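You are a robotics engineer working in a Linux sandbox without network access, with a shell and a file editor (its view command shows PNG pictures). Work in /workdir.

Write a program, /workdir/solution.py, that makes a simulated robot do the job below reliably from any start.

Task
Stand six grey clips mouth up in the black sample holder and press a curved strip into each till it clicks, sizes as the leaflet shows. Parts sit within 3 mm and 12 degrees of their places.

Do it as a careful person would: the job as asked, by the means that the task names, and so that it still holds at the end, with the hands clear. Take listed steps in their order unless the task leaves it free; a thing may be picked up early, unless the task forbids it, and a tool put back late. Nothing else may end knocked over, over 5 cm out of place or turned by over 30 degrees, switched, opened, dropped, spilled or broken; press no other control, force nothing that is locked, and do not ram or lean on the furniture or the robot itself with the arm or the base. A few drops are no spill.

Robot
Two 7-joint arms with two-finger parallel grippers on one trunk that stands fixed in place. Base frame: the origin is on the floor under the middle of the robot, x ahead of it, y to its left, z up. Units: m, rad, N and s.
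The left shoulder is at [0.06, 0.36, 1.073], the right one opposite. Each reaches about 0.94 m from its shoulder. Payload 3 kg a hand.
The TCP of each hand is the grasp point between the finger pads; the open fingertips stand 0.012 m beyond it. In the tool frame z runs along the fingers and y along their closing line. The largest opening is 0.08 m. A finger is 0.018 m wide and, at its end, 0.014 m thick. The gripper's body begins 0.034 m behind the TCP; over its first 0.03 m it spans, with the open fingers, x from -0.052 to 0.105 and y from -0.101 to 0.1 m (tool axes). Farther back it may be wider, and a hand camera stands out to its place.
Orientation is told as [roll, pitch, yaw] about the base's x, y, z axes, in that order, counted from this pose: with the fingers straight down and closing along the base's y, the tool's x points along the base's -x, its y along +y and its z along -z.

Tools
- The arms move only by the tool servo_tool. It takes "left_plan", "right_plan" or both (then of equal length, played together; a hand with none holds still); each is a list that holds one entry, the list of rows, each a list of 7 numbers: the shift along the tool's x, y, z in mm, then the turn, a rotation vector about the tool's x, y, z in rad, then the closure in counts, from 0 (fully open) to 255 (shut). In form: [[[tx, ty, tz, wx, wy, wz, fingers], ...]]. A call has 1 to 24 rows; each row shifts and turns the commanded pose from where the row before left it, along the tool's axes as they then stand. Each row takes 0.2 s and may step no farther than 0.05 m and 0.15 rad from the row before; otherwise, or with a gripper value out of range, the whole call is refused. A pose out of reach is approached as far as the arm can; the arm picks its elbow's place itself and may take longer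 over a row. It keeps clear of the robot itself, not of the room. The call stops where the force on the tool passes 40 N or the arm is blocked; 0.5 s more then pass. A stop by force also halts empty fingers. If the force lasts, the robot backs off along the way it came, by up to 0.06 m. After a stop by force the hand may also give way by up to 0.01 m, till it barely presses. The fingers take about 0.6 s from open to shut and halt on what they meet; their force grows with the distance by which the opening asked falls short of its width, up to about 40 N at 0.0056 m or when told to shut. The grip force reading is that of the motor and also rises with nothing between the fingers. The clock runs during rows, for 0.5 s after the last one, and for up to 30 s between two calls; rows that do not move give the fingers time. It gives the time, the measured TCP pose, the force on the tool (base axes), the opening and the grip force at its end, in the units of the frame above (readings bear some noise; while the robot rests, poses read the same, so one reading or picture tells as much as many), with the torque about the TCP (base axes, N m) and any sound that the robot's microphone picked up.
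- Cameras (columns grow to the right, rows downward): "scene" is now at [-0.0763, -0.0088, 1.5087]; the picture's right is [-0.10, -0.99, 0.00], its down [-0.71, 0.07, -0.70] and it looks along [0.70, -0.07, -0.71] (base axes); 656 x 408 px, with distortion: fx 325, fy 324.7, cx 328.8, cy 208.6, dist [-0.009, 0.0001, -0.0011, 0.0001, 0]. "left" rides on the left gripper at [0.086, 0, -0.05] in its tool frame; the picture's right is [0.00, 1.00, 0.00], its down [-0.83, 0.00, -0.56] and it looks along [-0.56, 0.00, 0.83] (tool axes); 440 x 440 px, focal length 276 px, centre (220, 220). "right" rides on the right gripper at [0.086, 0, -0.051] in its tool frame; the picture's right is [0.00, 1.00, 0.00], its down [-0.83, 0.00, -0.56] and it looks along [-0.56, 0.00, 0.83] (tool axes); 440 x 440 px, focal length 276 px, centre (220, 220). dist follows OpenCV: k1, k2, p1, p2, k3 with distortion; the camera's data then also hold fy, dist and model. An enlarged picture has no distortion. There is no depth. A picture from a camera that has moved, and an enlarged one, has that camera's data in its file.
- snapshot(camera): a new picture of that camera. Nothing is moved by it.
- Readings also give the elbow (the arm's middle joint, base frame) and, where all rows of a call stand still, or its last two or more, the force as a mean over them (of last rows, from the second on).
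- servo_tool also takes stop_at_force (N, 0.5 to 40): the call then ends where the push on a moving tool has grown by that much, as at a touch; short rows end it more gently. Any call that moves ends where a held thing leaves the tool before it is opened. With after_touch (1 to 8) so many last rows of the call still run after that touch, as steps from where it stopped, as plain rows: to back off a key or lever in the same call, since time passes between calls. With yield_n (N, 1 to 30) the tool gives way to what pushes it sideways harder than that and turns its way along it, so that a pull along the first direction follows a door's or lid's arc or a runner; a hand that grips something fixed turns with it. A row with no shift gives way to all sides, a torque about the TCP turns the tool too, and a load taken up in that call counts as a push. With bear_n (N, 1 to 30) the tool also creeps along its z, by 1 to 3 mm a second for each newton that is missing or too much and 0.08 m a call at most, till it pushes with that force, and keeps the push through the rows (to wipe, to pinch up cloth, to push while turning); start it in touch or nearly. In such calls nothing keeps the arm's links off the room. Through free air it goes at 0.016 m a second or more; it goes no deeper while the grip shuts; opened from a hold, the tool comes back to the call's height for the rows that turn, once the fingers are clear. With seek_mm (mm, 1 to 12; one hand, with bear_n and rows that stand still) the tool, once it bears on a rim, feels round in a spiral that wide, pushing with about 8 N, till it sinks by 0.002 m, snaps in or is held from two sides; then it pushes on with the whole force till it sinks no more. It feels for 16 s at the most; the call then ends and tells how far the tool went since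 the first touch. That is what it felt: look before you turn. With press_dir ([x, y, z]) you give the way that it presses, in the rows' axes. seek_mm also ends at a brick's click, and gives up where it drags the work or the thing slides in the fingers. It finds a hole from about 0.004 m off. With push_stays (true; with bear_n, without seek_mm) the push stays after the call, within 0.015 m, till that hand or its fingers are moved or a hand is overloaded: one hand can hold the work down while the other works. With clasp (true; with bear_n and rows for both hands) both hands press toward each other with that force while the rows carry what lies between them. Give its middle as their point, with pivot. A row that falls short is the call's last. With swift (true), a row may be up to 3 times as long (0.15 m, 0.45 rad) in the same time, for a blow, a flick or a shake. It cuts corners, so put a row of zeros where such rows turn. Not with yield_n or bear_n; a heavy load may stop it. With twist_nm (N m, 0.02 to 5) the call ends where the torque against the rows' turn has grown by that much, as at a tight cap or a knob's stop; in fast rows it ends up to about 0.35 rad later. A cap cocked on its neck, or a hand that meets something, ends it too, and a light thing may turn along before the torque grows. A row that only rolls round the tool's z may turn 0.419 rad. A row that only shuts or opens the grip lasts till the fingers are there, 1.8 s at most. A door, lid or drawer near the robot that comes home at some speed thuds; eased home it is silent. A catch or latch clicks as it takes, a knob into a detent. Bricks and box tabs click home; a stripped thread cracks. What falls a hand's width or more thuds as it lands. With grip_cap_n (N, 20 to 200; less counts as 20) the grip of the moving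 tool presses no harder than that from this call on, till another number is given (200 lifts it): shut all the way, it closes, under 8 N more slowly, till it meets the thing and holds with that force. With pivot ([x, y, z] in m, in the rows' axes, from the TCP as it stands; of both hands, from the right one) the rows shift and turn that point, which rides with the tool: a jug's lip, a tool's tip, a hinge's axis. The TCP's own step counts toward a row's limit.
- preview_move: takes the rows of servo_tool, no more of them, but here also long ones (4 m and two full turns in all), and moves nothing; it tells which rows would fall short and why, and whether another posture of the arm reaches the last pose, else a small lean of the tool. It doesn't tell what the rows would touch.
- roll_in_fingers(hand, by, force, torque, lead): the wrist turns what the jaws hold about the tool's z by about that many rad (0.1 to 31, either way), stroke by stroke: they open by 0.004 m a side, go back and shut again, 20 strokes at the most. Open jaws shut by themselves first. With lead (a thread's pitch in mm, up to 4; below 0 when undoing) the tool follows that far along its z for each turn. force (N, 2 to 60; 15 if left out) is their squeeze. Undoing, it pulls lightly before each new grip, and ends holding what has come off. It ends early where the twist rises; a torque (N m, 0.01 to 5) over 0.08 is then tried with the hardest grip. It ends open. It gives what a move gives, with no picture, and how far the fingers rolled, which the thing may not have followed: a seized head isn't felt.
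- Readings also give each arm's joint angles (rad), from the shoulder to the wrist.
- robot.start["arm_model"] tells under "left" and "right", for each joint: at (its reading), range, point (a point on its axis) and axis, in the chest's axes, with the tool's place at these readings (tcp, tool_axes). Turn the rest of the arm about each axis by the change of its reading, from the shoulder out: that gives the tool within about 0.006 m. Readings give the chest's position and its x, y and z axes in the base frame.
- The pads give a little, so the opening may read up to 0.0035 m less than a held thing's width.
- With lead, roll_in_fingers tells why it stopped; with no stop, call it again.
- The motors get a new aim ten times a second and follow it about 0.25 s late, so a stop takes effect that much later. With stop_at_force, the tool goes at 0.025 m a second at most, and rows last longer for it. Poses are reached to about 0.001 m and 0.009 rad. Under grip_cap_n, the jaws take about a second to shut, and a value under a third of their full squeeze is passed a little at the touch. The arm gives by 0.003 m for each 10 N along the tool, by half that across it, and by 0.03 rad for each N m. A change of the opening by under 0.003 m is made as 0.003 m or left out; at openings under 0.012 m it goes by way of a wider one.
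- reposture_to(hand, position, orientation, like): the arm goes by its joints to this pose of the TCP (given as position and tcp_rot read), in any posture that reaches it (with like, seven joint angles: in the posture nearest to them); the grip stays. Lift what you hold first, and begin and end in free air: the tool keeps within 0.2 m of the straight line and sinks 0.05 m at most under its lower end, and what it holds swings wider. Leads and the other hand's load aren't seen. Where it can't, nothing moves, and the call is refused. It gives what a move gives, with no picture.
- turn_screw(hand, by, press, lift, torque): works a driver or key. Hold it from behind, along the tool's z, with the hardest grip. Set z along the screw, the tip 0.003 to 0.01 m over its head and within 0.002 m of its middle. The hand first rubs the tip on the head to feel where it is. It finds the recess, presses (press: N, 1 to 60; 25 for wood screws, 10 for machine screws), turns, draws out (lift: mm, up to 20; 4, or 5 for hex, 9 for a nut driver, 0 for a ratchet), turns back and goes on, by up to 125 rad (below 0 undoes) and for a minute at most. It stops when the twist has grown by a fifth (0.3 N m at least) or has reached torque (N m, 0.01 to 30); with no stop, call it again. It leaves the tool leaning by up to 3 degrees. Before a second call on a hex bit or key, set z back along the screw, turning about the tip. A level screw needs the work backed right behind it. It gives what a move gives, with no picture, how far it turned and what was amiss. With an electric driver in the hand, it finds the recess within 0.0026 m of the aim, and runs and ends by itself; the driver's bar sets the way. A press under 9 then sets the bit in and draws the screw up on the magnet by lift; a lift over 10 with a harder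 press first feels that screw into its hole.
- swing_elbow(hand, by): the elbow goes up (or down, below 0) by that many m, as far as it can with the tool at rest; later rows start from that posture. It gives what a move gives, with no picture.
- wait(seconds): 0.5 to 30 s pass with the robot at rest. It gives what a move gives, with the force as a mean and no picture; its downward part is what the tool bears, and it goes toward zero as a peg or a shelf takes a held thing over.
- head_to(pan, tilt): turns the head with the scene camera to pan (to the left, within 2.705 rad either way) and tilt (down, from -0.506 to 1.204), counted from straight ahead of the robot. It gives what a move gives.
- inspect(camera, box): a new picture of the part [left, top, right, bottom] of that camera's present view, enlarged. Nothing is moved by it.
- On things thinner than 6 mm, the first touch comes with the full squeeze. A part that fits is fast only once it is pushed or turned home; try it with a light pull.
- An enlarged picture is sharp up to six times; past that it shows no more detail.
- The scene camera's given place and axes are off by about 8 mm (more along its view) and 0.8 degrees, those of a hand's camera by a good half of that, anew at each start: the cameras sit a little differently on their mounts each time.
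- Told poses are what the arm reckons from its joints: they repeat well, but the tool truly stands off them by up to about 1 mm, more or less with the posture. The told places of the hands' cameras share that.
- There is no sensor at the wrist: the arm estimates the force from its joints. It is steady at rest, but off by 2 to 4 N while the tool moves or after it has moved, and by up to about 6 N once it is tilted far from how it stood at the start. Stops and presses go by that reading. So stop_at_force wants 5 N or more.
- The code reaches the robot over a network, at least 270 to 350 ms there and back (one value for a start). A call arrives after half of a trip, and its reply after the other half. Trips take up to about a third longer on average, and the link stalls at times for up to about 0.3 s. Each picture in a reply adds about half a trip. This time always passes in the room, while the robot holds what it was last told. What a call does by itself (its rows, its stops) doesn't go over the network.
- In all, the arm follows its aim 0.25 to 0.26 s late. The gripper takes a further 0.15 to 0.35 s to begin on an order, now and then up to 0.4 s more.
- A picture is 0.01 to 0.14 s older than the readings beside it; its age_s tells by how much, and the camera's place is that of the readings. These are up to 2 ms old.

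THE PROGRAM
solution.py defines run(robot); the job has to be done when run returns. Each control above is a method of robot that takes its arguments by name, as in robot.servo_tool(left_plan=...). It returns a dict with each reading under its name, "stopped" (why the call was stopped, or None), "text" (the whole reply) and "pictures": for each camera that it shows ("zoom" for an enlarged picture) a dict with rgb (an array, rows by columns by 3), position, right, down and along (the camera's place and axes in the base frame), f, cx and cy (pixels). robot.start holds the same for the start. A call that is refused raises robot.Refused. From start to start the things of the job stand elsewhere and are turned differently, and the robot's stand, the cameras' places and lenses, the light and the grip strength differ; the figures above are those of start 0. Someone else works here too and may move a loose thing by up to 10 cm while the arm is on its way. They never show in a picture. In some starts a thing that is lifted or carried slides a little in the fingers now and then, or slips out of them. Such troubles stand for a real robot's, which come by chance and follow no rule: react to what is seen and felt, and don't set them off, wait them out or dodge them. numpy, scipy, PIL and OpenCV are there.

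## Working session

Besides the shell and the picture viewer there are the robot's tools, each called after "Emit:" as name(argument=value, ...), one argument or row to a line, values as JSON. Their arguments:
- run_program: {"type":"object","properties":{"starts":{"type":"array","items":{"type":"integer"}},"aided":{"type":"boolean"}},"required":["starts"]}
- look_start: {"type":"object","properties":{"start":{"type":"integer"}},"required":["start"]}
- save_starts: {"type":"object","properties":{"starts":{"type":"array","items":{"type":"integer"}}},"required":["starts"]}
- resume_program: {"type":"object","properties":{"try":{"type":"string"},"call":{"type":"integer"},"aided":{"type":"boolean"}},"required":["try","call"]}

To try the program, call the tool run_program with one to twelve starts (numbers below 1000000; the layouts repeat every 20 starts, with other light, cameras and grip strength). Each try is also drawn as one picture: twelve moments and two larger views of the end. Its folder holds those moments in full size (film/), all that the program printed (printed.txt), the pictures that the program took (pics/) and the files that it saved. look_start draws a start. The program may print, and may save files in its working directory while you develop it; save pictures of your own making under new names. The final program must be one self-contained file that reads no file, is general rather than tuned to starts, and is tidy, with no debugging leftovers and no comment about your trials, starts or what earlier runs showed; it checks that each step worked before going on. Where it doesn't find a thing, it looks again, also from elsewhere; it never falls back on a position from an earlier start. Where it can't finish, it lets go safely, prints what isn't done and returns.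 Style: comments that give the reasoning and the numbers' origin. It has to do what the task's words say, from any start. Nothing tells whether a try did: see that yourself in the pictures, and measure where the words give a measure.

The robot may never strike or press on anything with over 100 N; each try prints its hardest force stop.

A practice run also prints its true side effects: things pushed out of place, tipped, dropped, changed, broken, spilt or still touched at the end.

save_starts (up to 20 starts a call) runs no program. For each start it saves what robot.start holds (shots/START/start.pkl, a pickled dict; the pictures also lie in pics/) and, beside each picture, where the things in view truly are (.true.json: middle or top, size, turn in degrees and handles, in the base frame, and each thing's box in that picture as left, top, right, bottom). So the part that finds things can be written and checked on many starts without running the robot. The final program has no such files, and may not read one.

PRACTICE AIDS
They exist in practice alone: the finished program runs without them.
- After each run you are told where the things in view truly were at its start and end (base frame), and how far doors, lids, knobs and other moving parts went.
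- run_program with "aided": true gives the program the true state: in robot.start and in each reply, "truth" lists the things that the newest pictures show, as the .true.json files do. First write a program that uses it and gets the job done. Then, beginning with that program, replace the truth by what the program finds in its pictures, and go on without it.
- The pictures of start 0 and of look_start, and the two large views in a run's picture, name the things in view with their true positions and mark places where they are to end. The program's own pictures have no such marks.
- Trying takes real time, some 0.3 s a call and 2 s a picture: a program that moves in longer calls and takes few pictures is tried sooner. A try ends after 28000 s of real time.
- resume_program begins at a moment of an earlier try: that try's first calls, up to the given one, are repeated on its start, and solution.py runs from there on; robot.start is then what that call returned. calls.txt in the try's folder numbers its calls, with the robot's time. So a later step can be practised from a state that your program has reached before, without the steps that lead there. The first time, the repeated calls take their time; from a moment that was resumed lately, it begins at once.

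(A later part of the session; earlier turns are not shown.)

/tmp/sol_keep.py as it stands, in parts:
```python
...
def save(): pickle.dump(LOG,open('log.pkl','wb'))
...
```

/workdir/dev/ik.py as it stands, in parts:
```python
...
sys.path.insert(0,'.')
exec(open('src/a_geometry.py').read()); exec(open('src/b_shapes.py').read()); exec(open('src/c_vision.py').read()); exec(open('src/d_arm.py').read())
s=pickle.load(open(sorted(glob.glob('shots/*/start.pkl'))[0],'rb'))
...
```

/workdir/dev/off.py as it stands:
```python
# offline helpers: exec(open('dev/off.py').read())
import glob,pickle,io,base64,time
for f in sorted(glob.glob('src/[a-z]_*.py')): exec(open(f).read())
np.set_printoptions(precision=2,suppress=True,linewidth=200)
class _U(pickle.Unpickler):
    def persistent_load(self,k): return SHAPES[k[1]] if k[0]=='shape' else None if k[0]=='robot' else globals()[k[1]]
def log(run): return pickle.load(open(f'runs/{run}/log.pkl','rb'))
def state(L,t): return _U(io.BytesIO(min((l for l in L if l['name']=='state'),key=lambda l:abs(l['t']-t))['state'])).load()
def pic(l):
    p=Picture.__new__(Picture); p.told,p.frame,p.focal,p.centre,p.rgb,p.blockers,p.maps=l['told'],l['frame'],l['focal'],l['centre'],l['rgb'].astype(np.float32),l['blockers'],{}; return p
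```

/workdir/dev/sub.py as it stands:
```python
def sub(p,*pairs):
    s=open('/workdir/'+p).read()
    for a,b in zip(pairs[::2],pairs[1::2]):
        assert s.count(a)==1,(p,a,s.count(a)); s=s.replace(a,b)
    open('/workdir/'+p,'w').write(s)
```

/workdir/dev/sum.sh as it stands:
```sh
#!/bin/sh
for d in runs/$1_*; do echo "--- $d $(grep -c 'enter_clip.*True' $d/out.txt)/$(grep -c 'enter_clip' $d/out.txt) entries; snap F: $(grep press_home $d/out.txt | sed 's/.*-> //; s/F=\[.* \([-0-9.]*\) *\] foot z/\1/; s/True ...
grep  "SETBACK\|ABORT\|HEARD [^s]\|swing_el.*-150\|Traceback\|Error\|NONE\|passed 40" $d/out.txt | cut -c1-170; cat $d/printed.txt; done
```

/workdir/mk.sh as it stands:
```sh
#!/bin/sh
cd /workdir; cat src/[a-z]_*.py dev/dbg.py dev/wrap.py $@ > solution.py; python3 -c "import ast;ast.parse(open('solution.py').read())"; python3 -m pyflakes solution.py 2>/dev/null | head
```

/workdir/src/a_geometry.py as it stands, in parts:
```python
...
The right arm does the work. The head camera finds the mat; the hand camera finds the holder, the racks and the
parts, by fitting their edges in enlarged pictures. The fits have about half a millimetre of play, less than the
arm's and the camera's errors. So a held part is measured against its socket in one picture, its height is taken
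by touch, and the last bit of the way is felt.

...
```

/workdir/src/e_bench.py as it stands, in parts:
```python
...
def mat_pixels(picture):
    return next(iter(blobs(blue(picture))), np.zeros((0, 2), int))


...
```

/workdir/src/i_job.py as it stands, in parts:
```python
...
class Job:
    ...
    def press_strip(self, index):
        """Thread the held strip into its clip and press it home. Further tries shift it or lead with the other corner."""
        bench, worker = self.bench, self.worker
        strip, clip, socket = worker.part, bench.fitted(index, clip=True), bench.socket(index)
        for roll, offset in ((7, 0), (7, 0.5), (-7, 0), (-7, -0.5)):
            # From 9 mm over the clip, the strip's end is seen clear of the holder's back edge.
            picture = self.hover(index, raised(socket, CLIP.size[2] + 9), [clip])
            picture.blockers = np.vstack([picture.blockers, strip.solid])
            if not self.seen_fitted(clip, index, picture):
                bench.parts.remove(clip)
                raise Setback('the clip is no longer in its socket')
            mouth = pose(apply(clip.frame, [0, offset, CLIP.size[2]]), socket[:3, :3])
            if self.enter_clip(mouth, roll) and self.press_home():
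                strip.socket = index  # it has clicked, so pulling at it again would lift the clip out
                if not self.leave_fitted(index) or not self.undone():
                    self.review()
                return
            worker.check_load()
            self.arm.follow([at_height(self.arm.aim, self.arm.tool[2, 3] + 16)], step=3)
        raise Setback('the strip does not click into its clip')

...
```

```bash
cd /workdir; cat > /tmp/e.py <<'EOF'
from sub import sub
sub('src/a_geometry.py',
'''parts, by fitting their edges in enlarged pictures. The fits have about half a millimetre of play, less than the
arm's and the camera's errors. So a held part is measured against its socket in one picture, its height is taken
by touch, and the last bit of the way is felt.''',
'''parts, by fitting their edges in enlarged pictures. The parts go together with half a millimetre of play or less,
which is under the arm's and the camera's errors. So a held part is measured against its socket in one picture,
its height is taken by touch, and the last bit of the way is felt.''')
sub('src/i_job.py',
'''"""Thread the held strip into its clip and press it home. Further tries shift it or lead with the other corner."""''',
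'''"""Thread the held strip into its clip and press it home. If need be, shift it or lead with the other corner."""''')
EOF
cd dev; PYTHONPATH=. python3 /tmp/e.py; cd ..; cat > dev/lint.py <<'EOF'
import ast,re,collections,builtins,glob
s=''.join(open(f).read() for f in sorted(glob.glob('src/[a-z]_*.py'))); T=ast.parse(s)
used=collections.Counter([n.id for n in ast.walk(T) if isinstance(n,ast.Name) and isinstance(n.ctx,ast.Load)]+[n.attr for n in ast.walk(T) if isinstance(n,ast.Attribute) and isinstance(n.ctx,ast.Load)])
defd=set()
for n in ast.walk(T):
    if isinstance(n,(ast.FunctionDef,ast.ClassDef)): defd.add(n.name)
    elif isinstance(n,ast.Name) and isinstance(n.ctx,ast.Store): defd.add(n.id)
    elif isinstance(n,ast.Attribute) and isinstance(n.ctx,ast.Store): defd.add(n.attr)
    elif isinstance(n,ast.arg): defd.add(n.arg)
    elif isinstance(n,ast.alias): defd.add(n.asname or n.name)
    elif isinstance(n,ast.ExceptHandler) and n.name: defd.add(n.name)
print('unused',[d for d in defd if not used[d]])
print('undefined',{n.id for n in ast.walk(T) if isinstance(n,ast.Name) and n.id not in defd and not hasattr(builtins,n.id)})
for f in ast.walk(T):
    if isinstance(f,ast.FunctionDef):
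        loads={n.id for n in ast.walk(f) if isinstance(n,ast.Name) and isinstance(n.ctx,ast.Load)}
        st={n.id for n in ast.walk(f) if isinstance(n,ast.Name) and isinstance(n.ctx,ast.Store)}|{a.arg for a in f.args.args}
        if st-loads-{'_','self'}: print(f.name,'unused locals',st-loads)
for i,l in enumerate(s.split('\n'),1):
    if len(l)>120 or l!=l.rstrip(): print('line',i,len(l),l[:60])
for m in re.finditer(r'[^\n]\n\n?(def |class |# -----.*\n# \w)',s): print('blank lines before',s[m.end()-10:m.end()+30].replace('\n','|'))
print(len(s.split('\n')),'lines')
EOF
python3 dev/lint.py; cat > /tmp/t.py <<'EOF'
exec(open('dev/off.py').read())
for r in sorted(glob.glob('runs/0[23]*_start*/log.pkl'))[-16:]:
    L=pickle.load(open(r,'rb')); l=[l for l in L if l['name']=='read_bench']
    if l:
        p=pic(l[0]); m=mat_pixels(p); h=cv2.cvtColor(p.rgb.astype(np.uint8),cv2.COLOR_RGB2HSV)[m[:,1],m[:,0]]; print(r,np.percentile(h,(2,50,98),axis=0).T.astype(int).tolist())
EOF
python3 /tmp/t.py
```

```text
unused ['_', 'run']
undefined set()
blank lines before ----||def pose(position=(0, 0, 0), rotat
blank lines before ----||def boxes(*spans):|    """The soli
1701 lines
runs/029_start18/log.pkl [[94, 95, 96], [84, 108, 120], [96, 153, 171]]
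runs/029_start19/log.pkl [[92, 94, 95], [81, 107, 120], [93, 150, 165]]
runs/029_start9/log.pkl [[94, 95, 96], [87, 111, 123], [119, 174, 191]]
runs/030_start0/log.pkl [[95, 96, 97], [83, 111, 123], [116, 163, 185]]
runs/030_start3/log.pkl [[97, 98, 99], [88, 127, 139], [90, 152, 165]]
runs/030_start5/log.pkl [[95, 96, 97], [81, 109, 121], [89, 143, 160]]
runs/030_start7/log.pkl [[97, 98, 99], [87, 114, 125], [120, 175, 203]]
runs/030_start8/log.pkl [[95, 96, 97], [80, 106, 119], [94, 145, 168]]
runs/030_start9/log.pkl [[94, 95, 96], [86, 111, 123], [120, 174, 191]]
runs/034_start10/log.pkl [[95, 96, 97], [86, 116, 128], [91, 156, 172]]
runs/034_start11/log.pkl [[95, 96, 97], [84, 114, 126], [98, 166, 183]]
runs/035_start10/log.pkl [[95, 96, 97], [89, 116, 128], [93, 156, 172]]
runs/035_start11/log.pkl [[95, 96, 97], [81, 114, 126], [96, 166, 183]]
```

```bash
cd /workdir; echo "MAX_SETBACKS,MAX_TIME=12,3000" > /tmp/m.py; ./mk.sh /tmp/m.py
```

```text
(no output)
```

Emit:
run_program(
  starts=[41,52,53,56,57,50],
)

```text
start 41: the program ran to its end; ended at 659 s after 507 calls; force stops 1, the hardest at 40 N; side effects: none; picture: runs/040_start41/film.png
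truly, at the start (base frame, m): upright grey clip middle [0.608, -0.306, 0.747], turned 47.0 degrees; upright grey clip middle [0.682, -0.133, 0.747], turned 25.0 degrees; upright grey clip middle [0.481, -0.199, 0.747], turned 143.0 degrees; upright grey clip middle [0.667, -0.252, 0.747], turned -56.0 degrees; upright grey clip middle [0.68, 0.046, 0.747], turned -153.0 degrees; upright grey clip middle [0.548, -0.111, 0.747], turned -151.0 degrees; short sample strip middle [0.712, -0.154, 0.762], turned -90.0 degrees; short sample strip middle [0.712, -0.046, 0.762], turned -90.0 degrees; medium sample strip middle [0.717, -0.19, 0.765], turned -90.0 degrees; medium sample strip middle [0.717, -0.082, 0.765], turned -90.0 degrees; long sample strip middle [0.725, -0.01, 0.768], turned -90.0 degrees; long sample strip middle [0.725, -0.118, 0.768], turned -90.0 degrees; white sample box lid flap middle [0.495, 0.16, 0.741], turned to 0.0 degrees (shut 90.0, open 0.0); white sample box lid middle [0.495, 0.256, 0.741], turned to 0.0 degrees (shut 90.0, open 0.0); white sample box left lid wing middle [0.61, 0.253, 0.741], turned to 0.0 degrees (shut 90.0, open 0.0); ink pad middle [0.41, -0.598, 0.828], turned -180.0 degrees
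truly, at the end (base frame, m): upright grey clip middle [0.611, -0.189, 0.755], turned -90.0 degrees; upright grey clip middle [0.61, -0.046, 0.755], turned -90.0 degrees; upright grey clip middle [0.611, -0.154, 0.755], turned -90.0 degrees; upright grey clip middle [0.611, -0.118, 0.755], turned -90.0 degrees; upright grey clip middle [0.61, -0.01, 0.755], turned -90.0 degrees; upright grey clip middle [0.611, -0.082, 0.755], turned -90.0 degrees; short sample strip middle [0.616, -0.046, 0.766], turned -90.0 degrees; short sample strip middle [0.616, -0.01, 0.766], turned -90.0 degrees; medium sample strip middle [0.625, -0.118, 0.768], turned -91.0 degrees; medium sample strip middle [0.625, -0.082, 0.768], turned -90.0 degrees; long sample strip middle [0.633, -0.189, 0.77], turned -90.0 degrees; long sample strip middle [0.633, -0.154, 0.77], turned -90.0 degrees; leaflet middle [0.844, -0.13, 0.873], turned -90.0 degrees; white sample box right side middle [0.369, 0.462, 0.741], turned to 0.0 degrees (shut 90.0, open 0.0); white sample box right back ear middle [0.369, 0.357, 0.741], turned to 0.0 degrees (shut 90.0, open 0.0); white sample box lid flap middle [0.495, 0.16, 0.741], turned to 0.0 degrees (shut 90.0, open 0.0)
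truly, parts that move: white sample box lid flap turns from 90 (shut) to 0 (open) degrees: 0 at the start, 0 to 0 on the way, 0 at the end; white sample box lid turns from 90 (shut) to 0 (open) degrees: 0 at the start, 0 to 0 on the way, 0 at the end; white sample box left lid wing turns from 90 (shut) to 0 (open) degrees: 0 at the start, 0 to 0 on the way, 0 at the end; white sample box right side turns from 90 (shut) to 0 (open) degrees: 0 at the start, 0 to 0 on the way, 0 at the end; white sample box right back ear turns from 90 (shut) to 0 (open) degrees: 0 at the start, 0 to 0 on the way, 0 at the end; white sample box back wall turns from 90 (shut) to 0 (open) degrees: -0 at the start, -0 to -0 on the way, -0 at the end

start 52: the program ran to its end; ended at 664 s after 459 calls; force stops 1, the hardest at 40 N; side effects: none; picture: runs/040_start52/film.png
truly, at the start (base frame, m): upright grey clip middle [0.526, 0.047, 0.747], turned 32.0 degrees; upright grey clip middle [0.436, -0.008, 0.747], turned 108.0 degrees; upright grey clip middle [0.616, -0.036, 0.747], turned -66.0 degrees; upright grey clip middle [0.616, -0.144, 0.747], turned -55.0 degrees; upright grey clip middle [0.547, -0.114, 0.755], turned -102.0 degrees; upright grey clip middle [0.602, -0.27, 0.747], turned 31.0 degrees; short sample strip middle [0.662, -0.154, 0.762], turned -90.0 degrees; short sample strip middle [0.662, -0.046, 0.762], turned -90.0 degrees; medium sample strip middle [0.667, -0.19, 0.765], turned -90.0 degrees; medium sample strip middle [0.667, -0.082, 0.765], turned -90.0 degrees; long sample strip middle [0.675, -0.01, 0.768], turned -90.0 degrees; long sample strip middle [0.675, -0.118, 0.768], turned -90.0 degrees; white sample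 box lid flap middle [0.445, 0.159, 0.741], turned to 0.0 degrees (shut 90.0, open 0.0); white sample box left lid wing middle [0.56, 0.252, 0.741], turned to 0.0 degrees (shut 90.0, open 0.0); white sample box lid middle [0.445, 0.255, 0.741], turned to 0.0 degrees (shut 90.0, open 0.0); yellow packet middle [0.65, 0.252, 0.75], turned -85.0 degrees
truly, at the end (base frame, m): upright grey clip middle [0.561, -0.19, 0.755], turned -90.0 degrees; upright grey clip middle [0.561, -0.154, 0.755], turned -90.0 degrees; upright grey clip middle [0.56, -0.046, 0.755], turned -90.0 degrees; upright grey clip middle [0.561, -0.082, 0.755], turned -90.0 degrees; upright grey clip middle [0.56, -0.01, 0.755], turned -90.0 degrees; upright grey clip middle [0.561, -0.118, 0.755], turned -90.0 degrees; short sample strip middle [0.566, -0.046, 0.766], turned -90.0 degrees; short sample strip middle [0.567, -0.01, 0.766], turned -90.0 degrees; medium sample strip middle [0.575, -0.118, 0.768], turned -90.0 degrees; medium sample strip middle [0.575, -0.082, 0.768], turned -90.0 degrees; long sample strip middle [0.583, -0.19, 0.77], turned -91.0 degrees; long sample strip middle [0.583, -0.154, 0.77], turned -90.0 degrees; leaflet middle [0.794, -0.13, 0.873], turned -90.0 degrees; white sample box lid flap middle [0.445, 0.159, 0.741], turned to 0.0 degrees (shut 90.0, open 0.0); white sample box middle [0.445, 0.462, 0.741], turned -180.0 degrees; white sample box back wall middle [0.445, 0.356, 0.741], turned to -0.0 degrees (shut 90.0, open 0.0)
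truly, parts that move: white sample box lid flap turns from 90 (shut) to 0 (open) degrees: 0 at the start, 0 to 0 on the way, 0 at the end; white sample box left lid wing turns from 90 (shut) to 0 (open) degrees: 0 at the start, 0 to 0 on the way, 0 at the end; white sample box lid turns from 90 (shut) to 0 (open) degrees: 0 at the start, 0 to 0 on the way, 0 at the end; white sample box back wall turns from 90 (shut) to 0 (open) degrees: -0 at the start, -0 to -0 on the way, -0 at the end; white sample box right side turns from 90 (shut) to 0 (open) degrees: 0 at the start, 0 to 0 on the way, 0 at the end; white sample box right back ear turns from 90 (shut) to 0 (open) degrees: 0 at the start, 0 to 0 on the way, 0 at the end; white sample box right lid wing turns from 90 (shut) to 0 (open) degrees: 0 at the start, 0 to 0 on the way, 0 at the end

start 53: the program ran to its end; ended at 637 s after 497 calls; force stops 2, the hardest at 40 N; side effects: none; picture: runs/040_start53/film.png
truly, at the start (base frame, m): upright grey clip middle [0.646, -0.165, 0.747], turned -142.0 degrees; upright grey clip middle [0.612, -0.306, 0.747], turned -36.0 degrees; upright grey clip middle [0.716, 0.033, 0.747], turned -176.0 degrees; upright grey clip middle [0.683, 0.025, 0.747], turned -163.0 degrees; short sample strip middle [0.712, -0.154, 0.762], turned -90.0 degrees; short sample strip middle [0.712, -0.046, 0.762], turned -90.0 degrees; medium sample strip middle [0.717, -0.19, 0.765], turned -90.0 degrees; medium sample strip middle [0.717, -0.082, 0.765], turned -90.0 degrees; long sample strip middle [0.725, -0.01, 0.768], turned -90.0 degrees; long sample strip middle [0.725, -0.118, 0.768], turned -90.0 degrees; yellow packet middle [0.7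, 0.252, 0.75], turned -85.0 degrees; white sample box left lid wing middle [0.61, 0.253, 0.741], turned to 0.0 degrees (shut 90.0, open 0.0); orange packet middle [0.7, 0.34, 0.75], turned -94.0 degrees; white sample box left back ear middle [0.62, 0.357, 0.741], turned to 0.0 degrees (shut 90.0, open 0.0); ink pad middle [0.41, -0.598, 0.828], turned -180.0 degrees; leaflet middle [0.841, 0.42, 0.873], turned -90.0 degrees
truly, at the end (base frame, m): upright grey clip middle [0.611, -0.081, 0.755], turned -90.0 degrees; upright grey clip middle [0.611, -0.154, 0.755], turned -90.0 degrees; upright grey clip middle [0.611, -0.117, 0.755], turned -90.0 degrees; upright grey clip middle [0.611, -0.19, 0.755], turned -90.0 degrees; upright grey clip middle [0.61, -0.046, 0.755], turned -90.0 degrees; upright grey clip middle [0.61, -0.01, 0.755], turned -90.0 degrees; short sample strip middle [0.616, -0.046, 0.766], turned -90.0 degrees; short sample strip middle [0.616, -0.01, 0.766], turned -90.0 degrees; medium sample strip middle [0.625, -0.117, 0.768], turned -90.0 degrees; medium sample strip middle [0.625, -0.081, 0.768], turned -90.0 degrees; long sample strip middle [0.633, -0.19, 0.77], turned -90.0 degrees; long sample strip middle [0.633, -0.154, 0.77], turned -90.0 degrees; leaflet middle [0.846, -0.149, 0.873], turned -90.0 degrees; white sample box right side middle [0.369, 0.462, 0.741], turned to 0.0 degrees (shut 90.0, open 0.0); white sample box lid flap middle [0.495, 0.16, 0.741], turned to 0.0 degrees (shut 90.0, open 0.0); white sample box right back ear middle [0.369, 0.357, 0.741], turned to 0.0 degrees (shut 90.0, open 0.0)
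truly, parts that move: white sample box left lid wing turns from 90 (shut) to 0 (open) degrees: 0 at the start, 0 to 0 on the way, 0 at the end; white sample box left back ear turns from 90 (shut) to 0 (open) degrees: 0 at the start, 0 to 0 on the way, 0 at the end; white sample box right side turns from 90 (shut) to 0 (open) degrees: 0 at the start, 0 to 0 on the way, 0 at the end; white sample box right back ear turns from 90 (shut) to 0 (open) degrees: 0 at the start, 0 to 0 on the way, 0 at the end; white sample box back wall turns from 90 (shut) to 0 (open) degrees: -0 at the start, -0 to -0 on the way, -0 at the end; white sample box right front ear turns from 90 (shut) to 0 (open) degrees: -0 at the start, -0 to -0 on the way, -0 at the end; white sample box right lid wing turns from 90 (shut) to 0 (open) degrees: 0 at the start, 0 to 0 on the way, 0 at the end; white sample box lid flap turns from 90 (shut) to 0 (open) degrees: 0 at the start, 0 to 0 on the way, 0 at the end

start 56: the program ran to its end; ended at 919 s after 630 calls; force stops 0; side effects: none; picture: runs/040_start56/film.png
truly, at the start (base frame, m): upright grey clip middle [0.607, -0.124, 0.747], turned 106.0 degrees; upright grey clip middle [0.622, -0.009, 0.747], turned -110.0 degrees; upright grey clip middle [0.627, 0.064, 0.747], turned -161.0 degrees; upright grey clip middle [0.559, 0.006, 0.755], turned 169.0 degrees; upright grey clip middle [0.474, 0.059, 0.747], turned 92.0 degrees; short sample strip middle [0.662, -0.154, 0.762], turned -90.0 degrees; short sample strip middle [0.662, -0.046, 0.762], turned -90.0 degrees; medium sample strip middle [0.667, -0.19, 0.765], turned -90.0 degrees; medium sample strip middle [0.667, -0.082, 0.765], turned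 -90.0 degrees; long sample strip middle [0.675, -0.01, 0.768], turned -90.0 degrees; long sample strip middle [0.675, -0.118, 0.768], turned -90.0 degrees; white sample box left lid wing middle [0.56, 0.253, 0.741], turned to 0.0 degrees (shut 90.0, open 0.0); yellow packet middle [0.65, 0.252, 0.75], turned -85.0 degrees; white sample box lid flap middle [0.445, 0.16, 0.741], turned to 0.0 degrees (shut 90.0, open 0.0); white sample box lid middle [0.445, 0.256, 0.741], turned to 0.0 degrees (shut 90.0, open 0.0); orange packet middle [0.65, 0.34, 0.75], turned -94.0 degrees
truly, at the end (base frame, m): upright grey clip middle [0.561, -0.081, 0.755], turned -90.0 degrees; upright grey clip middle [0.561, -0.118, 0.755], turned -90.0 degrees; upright grey clip middle [0.56, -0.046, 0.755], turned -90.0 degrees; upright grey clip middle [0.561, -0.19, 0.755], turned -90.0 degrees; upright grey clip middle [0.56, -0.01, 0.755], turned -90.0 degrees; upright grey clip middle [0.561, -0.153, 0.755], turned -90.0 degrees; short sample strip middle [0.566, -0.046, 0.766], turned -90.0 degrees; short sample strip middle [0.566, -0.01, 0.766], turned -90.0 degrees; medium sample strip middle [0.575, -0.118, 0.768], turned -90.0 degrees; medium sample strip middle [0.575, -0.081, 0.768], turned -90.0 degrees; long sample strip middle [0.583, -0.189, 0.77], turned -89.0 degrees; long sample strip middle [0.583, -0.153, 0.77], turned -90.0 degrees; leaflet middle [0.794, -0.13, 0.873], turned -90.0 degrees; white sample box middle [0.445, 0.462, 0.741], turned -180.0 degrees; white sample box back wall middle [0.445, 0.356, 0.741], turned to -0.0 degrees (shut 90.0, open 0.0); white sample box right side middle [0.319, 0.462, 0.741], turned to 0.0 degrees (shut 90.0, open 0.0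)
truly, parts that move: white sample box left lid wing turns from 90 (shut) to 0 (open) degrees: 0 at the start, 0 to 0 on the way, 0 at the end; white sample box lid flap turns from 90 (shut) to 0 (open) degrees: 0 at the start, 0 to 0 on the way, 0 at the end; white sample box lid turns from 90 (shut) to 0 (open) degrees: 0 at the start, 0 to 0 on the way, 0 at the end; white sample box back wall turns from 90 (shut) to 0 (open) degrees: -0 at the start, -0 to -0 on the way, -0 at the end; white sample box right side turns from 90 (shut) to 0 (open) degrees: 0 at the start, 0 to 0 on the way, 0 at the end; white sample box right back ear turns from 90 (shut) to 0 (open) degrees: 0 at the start, 0 to 0 on the way, 0 at the end; white sample box front wall turns from 90 (shut) to 0 (open) degrees: -0 at the start, -0 to -0 on the way, -0 at the end; white sample box right lid wing turns from 90 (shut) to 0 (open) degrees: 0 at the start, 0 to 0 on the way, 0 at the end

start 57: the program ran to its end; ended at 642 s after 466 calls; force stops 0; side effects: none; picture: runs/040_start57/film.png
truly, at the start (base frame, m): upright grey clip middle [0.765, -0.247, 0.747], turned -64.0 degrees; upright grey clip middle [0.652, -0.03, 0.747], turned 157.0 degrees; upright grey clip middle [0.653, -0.316, 0.747], turned 74.0 degrees; upright grey clip middle [0.699, -0.018, 0.747], turned 56.0 degrees; upright grey clip middle [0.762, -0.282, 0.747], turned -6.0 degrees; upright grey clip middle [0.766, -0.104, 0.747], turned 152.0 degrees; short sample strip middle [0.812, -0.254, 0.762], turned -90.0 degrees; medium sample strip middle [0.817, -0.29, 0.765], turned -90.0 degrees; medium sample strip middle [0.817, -0.182, 0.765], turned -90.0 degrees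; long sample strip middle [0.825, -0.11, 0.768], turned -90.0 degrees; long sample strip middle [0.825, -0.218, 0.768], turned -90.0 degrees; white sample box right lid wing middle [0.48, 0.152, 0.741], turned to 0.0 degrees (shut 90.0, open 0.0); white sample box lid flap middle [0.595, 0.059, 0.741], turned to 0.0 degrees (shut 90.0, open 0.0); white sample box lid middle [0.595, 0.155, 0.741], turned to 0.0 degrees (shut 90.0, open 0.0); white sample box right back ear middle [0.47, 0.256, 0.741], turned to 0.0 degrees (shut 90.0, open 0.0); white sample box back wall middle [0.595, 0.256, 0.741], turned to -0.0 degrees (shut 90.0, open 0.0)
truly, at the end (base frame, m): upright grey clip middle [0.71, -0.146, 0.755], turned -90.0 degrees; upright grey clip middle [0.711, -0.254, 0.755], turned -90.0 degrees; upright grey clip middle [0.71, -0.218, 0.755], turned -90.0 degrees; upright grey clip middle [0.711, -0.29, 0.755], turned -90.0 degrees; upright grey clip middle [0.71, -0.182, 0.755], turned -90.0 degrees; upright grey clip middle [0.71, -0.11, 0.755], turned -90.0 degrees; short sample strip middle [0.716, -0.146, 0.766], turned -90.0 degrees; short sample strip middle [0.716, -0.11, 0.766], turned -90.0 degrees; medium sample strip middle [0.722, -0.218, 0.77], turned -89.0 degrees; medium sample strip middle [0.722, -0.182, 0.77], turned -90.0 degrees; long sample strip middle [0.733, -0.29, 0.77], turned -89.0 degrees; long sample strip middle [0.733, -0.254, 0.77], turned -90.0 degrees; leaflet middle [0.944, -0.23, 0.873], turned -90.0 degrees; white sample box right front ear middle [0.469, 0.469, 0.741], turned to -0.0 degrees (shut 90.0, open 0.0); white sample box right side middle [0.469, 0.362, 0.741], turned to 0.0 degrees (shut 90.0, open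 0.0); white sample box lid flap middle [0.595, 0.059, 0.741], turned to 0.0 degrees (shut 90.0, open 0.0)
truly, parts that move: white sample box right lid wing turns from 90 (shut) to 0 (open) degrees: 0 at the start, 0 to 0 on the way, 0 at the end; white sample box lid flap turns from 90 (shut) to 0 (open) degrees: 0 at the start, 0 to 0 on the way, 0 at the end; white sample box lid turns from 90 (shut) to 0 (open) degrees: 0 at the start, 0 to 0 on the way, 0 at the end; white sample box right back ear turns from 90 (shut) to 0 (open) degrees: 0 at the start, 0 to 0 on the way, 0 at the end; white sample box back wall turns from 90 (shut) to 0 (open) degrees: -0 at the start, -0 to -0 on the way, -0 at the end; white sample box right front ear turns from 90 (shut) to 0 (open) degrees: -0 at the start, -0 to -0 on the way, -0 at the end; white sample box right side turns from 90 (shut) to 0 (open) degrees: 0 at the start, 0 to 0 on the way, 0 at the end; white sample box front wall turns from 90 (shut) to 0 (open) degrees: -0 at the start, -0 to -0 on the way, -0 at the end

start 50: the program ran to its end; ended at 709 s after 528 calls; force stops 1, the hardest at 40 N; side effects: none; picture: runs/040_start50/film.png
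truly, at the start (base frame, m): upright grey clip middle [0.567, 0.013, 0.747], turned 9.0 degrees; upright grey clip middle [0.476, 0.055, 0.747], turned -165.0 degrees; upright grey clip middle [0.671, 0.037, 0.747], turned 142.0 degrees; upright grey clip middle [0.581, 0.067, 0.747], turned -158.0 degrees; upright grey clip middle [0.641, -0.18, 0.747], turned -15.0 degrees; upright grey clip middle [0.658, -0.037, 0.747], turned 61.0 degrees; short sample strip middle [0.712, -0.154, 0.762], turned -90.0 degrees; short sample strip middle [0.712, -0.046, 0.762], turned -90.0 degrees; medium sample strip middle [0.717, -0.19, 0.765], turned -90.0 degrees; medium sample strip middle [0.717, -0.082, 0.765], turned -90.0 degrees; long sample strip middle [0.725, -0.01, 0.768], turned -90.0 degrees; long sample strip middle [0.725, -0.118, 0.768], turned -90.0 degrees; white sample box lid flap middle [0.495, 0.16, 0.741], turned to 0.0 degrees (shut 90.0, open 0.0); white sample box lid middle [0.495, 0.256, 0.741], turned to 0.0 degrees (shut 90.0, open 0.0); white sample box left lid wing middle [0.61, 0.253, 0.741], turned to 0.0 degrees (shut 90.0, open 0.0); white sample box right lid wing middle [0.379, 0.252, 0.741], turned to 0.0 degrees (shut 90.0, open 0.0)
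truly, at the end (base frame, m): upright grey clip middle [0.611, -0.009, 0.755], turned -90.0 degrees; upright grey clip middle [0.611, -0.154, 0.755], turned -90.0 degrees; upright grey clip middle [0.611, -0.189, 0.755], turned -90.0 degrees; upright grey clip middle [0.611, -0.117, 0.755], turned -90.0 degrees; upright grey clip middle [0.611, -0.081, 0.755], turned -90.0 degrees; upright grey clip middle [0.61, -0.046, 0.755], turned -90.0 degrees; short sample strip middle [0.616, -0.046, 0.766], turned -90.0 degrees; short sample strip middle [0.619, -0.009, 0.765], turned -89.0 degrees; medium sample strip middle [0.625, -0.117, 0.768], turned -89.0 degrees; medium sample strip middle [0.625, -0.081, 0.768], turned -90.0 degrees; long sample strip middle [0.633, -0.189, 0.77], turned -90.0 degrees; long sample strip middle [0.633, -0.154, 0.77], turned -90.0 degrees; leaflet middle [0.844, -0.13, 0.873], turned -90.0 degrees; white sample box right side middle [0.369, 0.462, 0.741], turned to 0.0 degrees (shut 90.0, open 0.0); white sample box right back ear middle [0.369, 0.357, 0.741], turned to 0.0 degrees (shut 90.0, open 0.0); white sample box middle [0.495, 0.462, 0.741], turned -180.0 degrees
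truly, parts that move: white sample box lid flap turns from 90 (shut) to 0 (open) degrees: 0 at the start, 0 to 0 on the way, 0 at the end; white sample box lid turns from 90 (shut) to 0 (open) degrees: 0 at the start, 0 to 0 on the way, 0 at the end; white sample box left lid wing turns from 90 (shut) to 0 (open) degrees: 0 at the start, 0 to 0 on the way, 0 at the end; white sample box right lid wing turns from 90 (shut) to 0 (open) degrees: 0 at the start, 0 to 0 on the way, 0 at the end; white sample box right side turns from 90 (shut) to 0 (open) degrees: 0 at the start, 0 to 0 on the way, 0 at the end; white sample box right back ear turns from 90 (shut) to 0 (open) degrees: 0 at the start, 0 to 0 on the way, 0 at the end; white sample box back wall turns from 90 (shut) to 0 (open) degrees: -0 at the start, -0 to -0 on the way, -0 at the end
```

```bash
cd /workdir; dev/sum.sh 040; grep -l leaflet shots/13/pics/*.true.json; python3 -c "
import json,glob
for s in range(20):
  o=set()
  for f in glob.glob(f'shots/{s}/pics/*.true.json'):
    for t in json.load(open(f))['things']:
        if 'leaflet' in t['name'] and t['centre'][1]<0.1: o.add(tuple(t['centre']))
  print(s,o,end='; ')
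"; for s in 41 52 53 50; do grep -B4 -A3 "passed 40" runs/040_start$s/out.txt | cut -c1-150; done
```

```text
--- runs/040_start41 6/6 entries; snap F: 23.1 1.2 |30.4 1.2 |10.5 1.5 |13.8 1.2 |10.4 1.7 |15.9 1.7 |
--- runs/040_start50 6/6 entries; snap F:  1.6 |19.8 0.8 |15.7 1.3 |-0.1 1.8 |10.5 1.8 |0.2 2.1 |
 234.2 SETBACK the right arm was stopped: stopped in row 15 (right hand): the held thing left the tool; the commanded pose is now the measured one q 0.91
--- runs/040_start52 6/6 entries; snap F: 14.9 1.6 |19.6 0.6 |15.1 1.7 |0.2 2.4 |12.5 1.4 |9.8 1.5 |
--- runs/040_start53 6/6 entries; snap F:  0.8 |21.4 0.4 |0.2 1.8 |14.9 1.3 |-0.3 2.3 | 1.7 |
--- runs/040_start56 6/6 entries; snap F: 22.2 1.2 |27.5 1.0 | 1.8 | 1.8 |11.7 1.7 |11.5 1.3 |
 208.6 SETBACK the right arm was stopped: stopped in row 17 (right hand): the held thing left the tool; the commanded pose is now the measured one q 0.84
 408.0 SETBACK the right arm was stopped: stopped in row 5 (right hand): the held thing left the tool; the commanded pose is now the measured one q 0.84
 523.1 SETBACK the right arm was stopped: stopped in row 24 (right hand): the held thing left the tool; the commanded pose is now the measured one q 0.88
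--- runs/040_start57 6/6 entries; snap F: 16.9 1.5 |21.5 0.4 |9.9 1.6 | 1.5 |13.5 1.3 |9.9 1.7 |
0 set(); 1 set(); 2 set(); 3 set(); 4 set(); 5 set(); 6 {(0.794, -0.18, 0.873)}; 7 set(); 8 set(); 9 set(); 10 set(); 11 set(); 12 set(); 13 set(); 14 set(); 15 set(); 16 {(0.794, -0.13, 0.873)}; 17 set(); 18 set(); 19 set(); 
```

View /workdir/runs/040_start53/film.png

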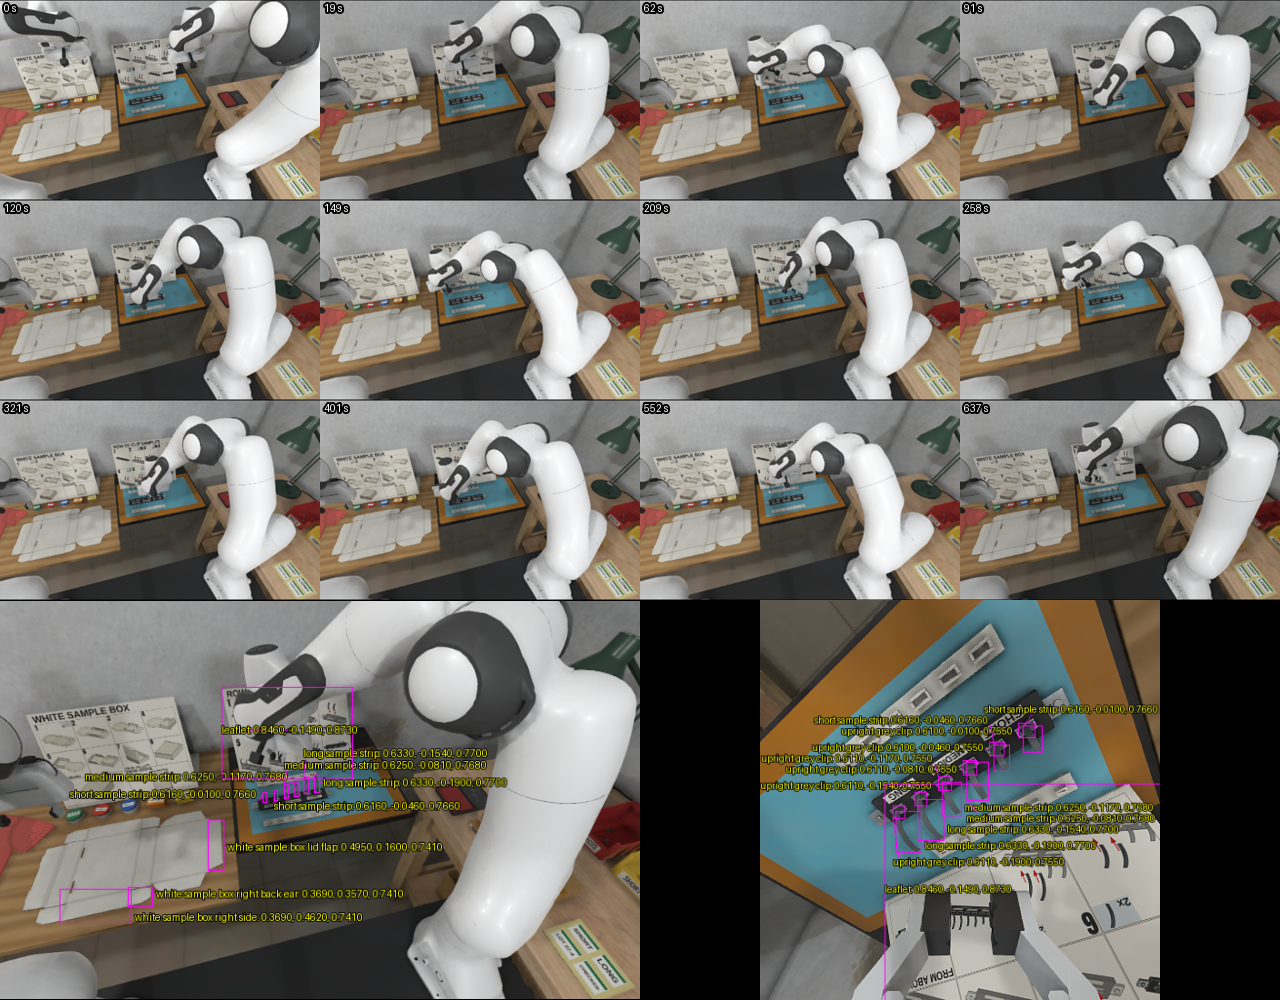

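```bash
cd /workdir; for s in 41 52 53 50; do grep "STOP" runs/040_start$s/out.txt | grep -v "force on the tool changed\|sank and bears" | cut -c1-190; done; ls runs/040_start53/film; python3 -c "
from PIL import Image
import glob
fs=sorted(glob.glob('runs/040_start53/film/*.png'))
ims=[Image.open(f).convert('RGB') for f in fs]; print(ims[0].size)
W=ims[0].size[0]/640
o=Image.new('RGB',(4*380,3*300))
for i,im in enumerate(ims): o.paste(im.crop((int(200*W),int(70*W),int(390*W),int(220*W))).resize((380,300),Image.LANCZOS),((i%4)*380,(i//4)*300))
o.save('pics/m.png')"
```

```text
 377.6 STOP right [ 608.7 -189.5  768.2] [-0.8  0.3  1.8]  the force on the tool passed its limit at 40 N (the readings are
 412.7   feel  foot [-0.1   0.41  3.11] roll 0.2 F [-2.1  0.7  2.4] STOPPED
 456.8   feel  foot [-0.17 -0.31  2.81] roll -0.1 F [-1.2 -0.2  2.1] STOPPED
 499.4   feel  foot [0.21 0.18 3.03] roll -0.1 F [-2.6 -0.6  1.6] STOPPED
 543.1   feel  foot [0.42 0.46 2.61] roll 0.3 F [-1.5 -0.2  0.7] STOPPED
 586.8   feel  foot [-1.3  -0.41  2.9 ] roll -0.1 F [-1.7 -0.7  0.5] STOPPED
 632.7   feel  foot [-0.09  0.49  3.2 ] roll 0.0 F [-3.6  1.2  0.8] STOPPED
 198.0 STOP right [545.6 -11.6 768.2] [-0.3  0.1  0. ]  the force on the tool passed its limit at 40 N (the readings are
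 420.2   feel  foot [-0.42 -0.44  2.79] roll 0.1 F [0.4 1.5 0.6] STOPPED
 463.0   feel  foot [0.21 0.67 2.99] roll 0.0 F [0.2 0.5 1.6] STOPPED
 507.4   feel  foot [-0.02  0.31  3.02] roll 0.4 F [0.3 2.  0.3] STOPPED
 552.2   feel  foot [-0.11 -0.19  2.41] roll 0.4 F [-0.5  0.9  0.2] STOPPED
 593.9   feel  foot [-0.19  0.5   2.63] roll 0.4 F [0.3 0.7 1. ] STOPPED
 635.2   feel  foot [0.02 0.66 9.76] roll 1.1 F [-0.3  1.3  0.6] STOPPED
 639.2   feel  foot [-0.28  0.56  2.66] roll 1.1 F [-0.5  1.2  1.1] STOPPED
 198.4 STOP right [608.4 -45.7 768.3] [-0.8  0.1  1.6]  the force on the tool passed its limit at 40 N (the readings are
 349.9 STOP right [ 609.6 -189.3  768.2] [-0.1  0.7  1.1]  the force on the tool passed its limit at 40 N (the readings are
 385.5   feel  foot [0.07 0.49 2.93] roll 0.6 F [-0.6 -0.8  2.1] STOPPED
 431.6   feel  foot [-0.42 -0.4   9.9 ] roll 0.2 F [0.3 0.3 0.1] STOPPED
 435.8   feel  foot [ 0.08 -0.5   2.9 ] roll 0.2 F [ 0.2  0.  -0.2] STOPPED
 485.6   feel  foot [-0.33  0.1   1.83] roll -0.1 F [-0.9  0.2  0.2] STOPPED
 527.1   feel  foot [0.35 0.78 2.72] roll 0.1 F [0.5 0.8 0. ] STOPPED
 570.6   feel  foot [-0.09 -0.62  9.91] roll -0.3 F [ 0.4 -0.9 -0.5] STOPPED
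 574.7   feel  foot [-0.09 -0.32  2.31] roll -0.3 F [-0.6  0.1 -0.3] STOPPED
 617.2   feel  foot [-0.33 -0.28  1.73] roll 0.5 F [-0.8 -0.3  0. ] STOPPED
 234.2 STOP right [638.9 -24.  794.9] [ 2.   0.8 -0.9] : the held thing left the tool; the commanded pose is now the mea
 292.3 STOP right [ 608.2 -118.1  767.9] [0.4 0.8 1.7]  the force on the tool passed its limit at 40 N (the readings are
 457.0   feel  foot [0.16 0.34 3.05] roll -1.4 F [-0.7  1.6  1.4] STOPPED
 500.3   feel  foot [ 0.46 -0.17 10.39] roll -0.0 F [-0.2  0.   1.1] STOPPED
 504.1   feel  foot [-0.24  0.04  3.29] roll -0.0 F [-0.5  0.2  0.9] STOPPED
 554.6   feel  foot [-0.05  0.23  2.52] roll -0.1 F [ 0.  -0.8  2.8] STOPPED
 600.4   feel  foot [-0.57  0.15  1.84] roll 0.4 F [-0.2  0.5 -0.1] STOPPED
 642.8   feel  foot [ 0.3  -0.15  3.2 ] roll 0.2 F [-0.4  1.  -1. ] STOPPED
 688.1   feel  foot [-0.75  0.5   2.12] roll 0.3 F [0.5 1.  0.2] STOPPED
00_0s.png
01_19s.png
02_62s.png
03_91s.png
04_120s.png
05_149s.png
06_209s.png
07_258s.png
08_321s.png
09_401s.png
10_552s.png
11_637s.png
(640, 400)
```

View /workdir/pics/m.png

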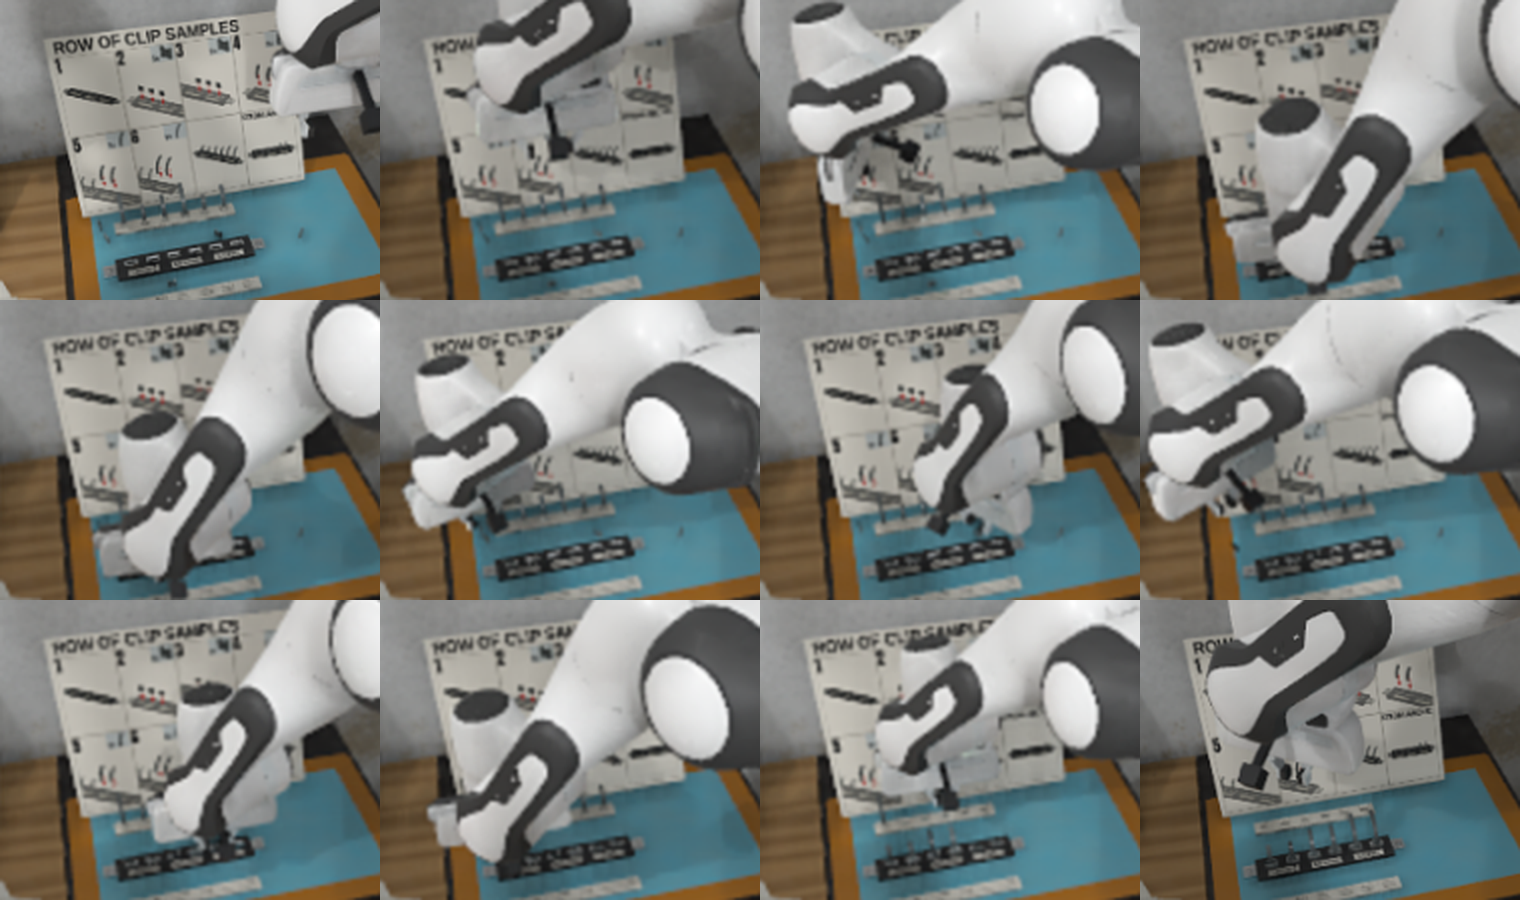

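```bash
cd /workdir; for s in 41 52 53 50; do grep -B2 -A2 "passed its limit" runs/040_start$s/out.txt | cut -c1-140; echo; done; grep -h "STOP.*changed" runs/040_start41/out.txt | head -5 | cut -c1-200; cat runs/040*/out.txt | grep -c SEEK
```

```text
 375.5 STOP right [ 609.9 -189.4  773.4] [-1.1  0.   1.1]  the force on the tool changed by as much as was asked; the comma
 375.5 lower -> 2.9/13.8 F=[-1.1  0.   1.1] foot [ 0.33 -0.52  5.16] (0.0s)
 377.6 STOP right [ 608.7 -189.5  768.2] [-0.8  0.3  1.8]  the force on the tool passed its limit at 40 N (the readings are
 377.6 SEEK  foot [-0.87 -0.62 -0.04] F [-0.8  0.3  1.8] stance [-0.9  -0.59 -5.2   0.03 -0.07 -0.08] |  ['stopped', 'text', 'time', 'the ri
 381.9 seen_fitted -> True clip 5 q=0.9 [ 0.31 -0.52  0.   -0.38  0.09  0.18] (0.0s)

 189.6 lower -> 15.7/15.7 F=[0.5 0.4 1.2] (0.0s)
 192.5 pick -> q=0.84 [ 547.68 -114.94  754.67] w=13.6 dev [-0.14  0.   -0.23  0.    0.07  0.  ] j [0.445, 0.522, 0.019, 2.211, -0.031, 0.40
 198.0 STOP right [545.6 -11.6 768.2] [-0.3  0.1  0. ]  the force on the tool passed its limit at 40 N (the readings are
 198.0 lower -> 11.8/22.0 F=[-0.3  0.1  0. ] foot [-14.76  -0.97   0.  ] (0.0s)
 199.0 feel_foot moved by [0.   0.   0.03 0.   0.   0.  ] free fit  q 0.84 F [-0.6 -0.2  2.1] w 13.6

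 196.2 STOP right [609.7 -45.1 774. ] [-1.2 -0.2  1.1]  the force on the tool changed by as much as was asked; the comma
 196.2 lower -> 2.3/13.8 F=[-1.2 -0.2  1.1] foot [-0.16 -0.07  5.64] (0.0s)
 198.4 STOP right [608.4 -45.7 768.3] [-0.8  0.1  1.6]  the force on the tool passed its limit at 40 N (the readings are
 198.4 SEEK  foot [-1.46 -0.62 -0.06] F [-0.8  0.1  1.6] stance [-1.37 -1.62 -5.7  -0.09  0.24 -0.02] |  ['stopped', 'text', 'time', 'the ri
 202.8 seen_fitted -> True clip 1 q=0.91 [ 0.43 -0.57  0.    0.09 -0.19 -0.  ] (0.0s)
--
 347.9 STOP right [ 610.9 -188.8  773.7] [-0.5 -0.1  0.3]  the force on the tool changed by as much as was asked; the comma
 347.9 lower -> 2.3/13.8 F=[-0.5 -0.1  0.3] foot [0.54 0.19 5.32] (0.0s)
 349.9 STOP right [ 609.6 -189.3  768.2] [-0.1  0.7  1.1]  the force on the tool passed its limit at 40 N (the readings are
 349.9 SEEK  foot [-0.76 -0.31 -0.18] F [-0.1  0.7  1.1] stance [-0.88 -0.28 -5.5   0.18 -0.35 -0.09] |  ['stopped', 'text', 'time', 'the ri
 354.4 seen_fitted -> True clip 5 q=0.91 [ 0.4  -0.49  0.   -0.4  -0.17  0.03] (0.0s)

 290.1 STOP right [ 608.8 -117.9  772.8] [-0.6 -1.2  0. ]  the force on the tool changed by as much as was asked; the comma
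 290.1 lower -> 2.9/13.8 F=[-0.6 -1.2  0. ] foot [-0.5  -0.3   4.61] (0.0s)
 292.3 STOP right [ 608.2 -118.1  767.9] [0.4 0.8 1.7]  the force on the tool passed its limit at 40 N (the readings are
 292.3 SEEK  foot [-1.1  -0.49 -0.29] F [0.4 0.8 1.7] stance [-1.18 -1.45 -4.9  -0.13 -0.23 -0.11] |  ['stopped', 'text', 'time', 'the right
 297.1 seen_fitted -> True clip 3 q=0.94 [ 0.34 -0.56  0.   -0.24 -0.15  0.01] (0.0s)

 124.6 STOP right [592.7  -8.8 769.9] [-2.5  0.6  3.5]  the force on the tool changed by as much as was asked; the comma
 131.7 STOP right [607.6  -8.7 774.5] [-2.8 -0.3 -0.2]  the force on the tool changed by as much as was asked; the comma
 162.3 STOP right [ 492.8 -105.7  760.9] [-1.3  0.3  0.7]  the force on the tool changed by as much as was asked; the comma
 191.3 STOP right [667.3 -80.1 760. ] [0.3 0.3 1.5] : the force on the tool changed by as much as was asked; the comm
 215.4 STOP right [594.4 -46.1 768.2] [-2.7 -0.6  1.7]  the force on the tool changed by as much as was asked; the comma
17
```

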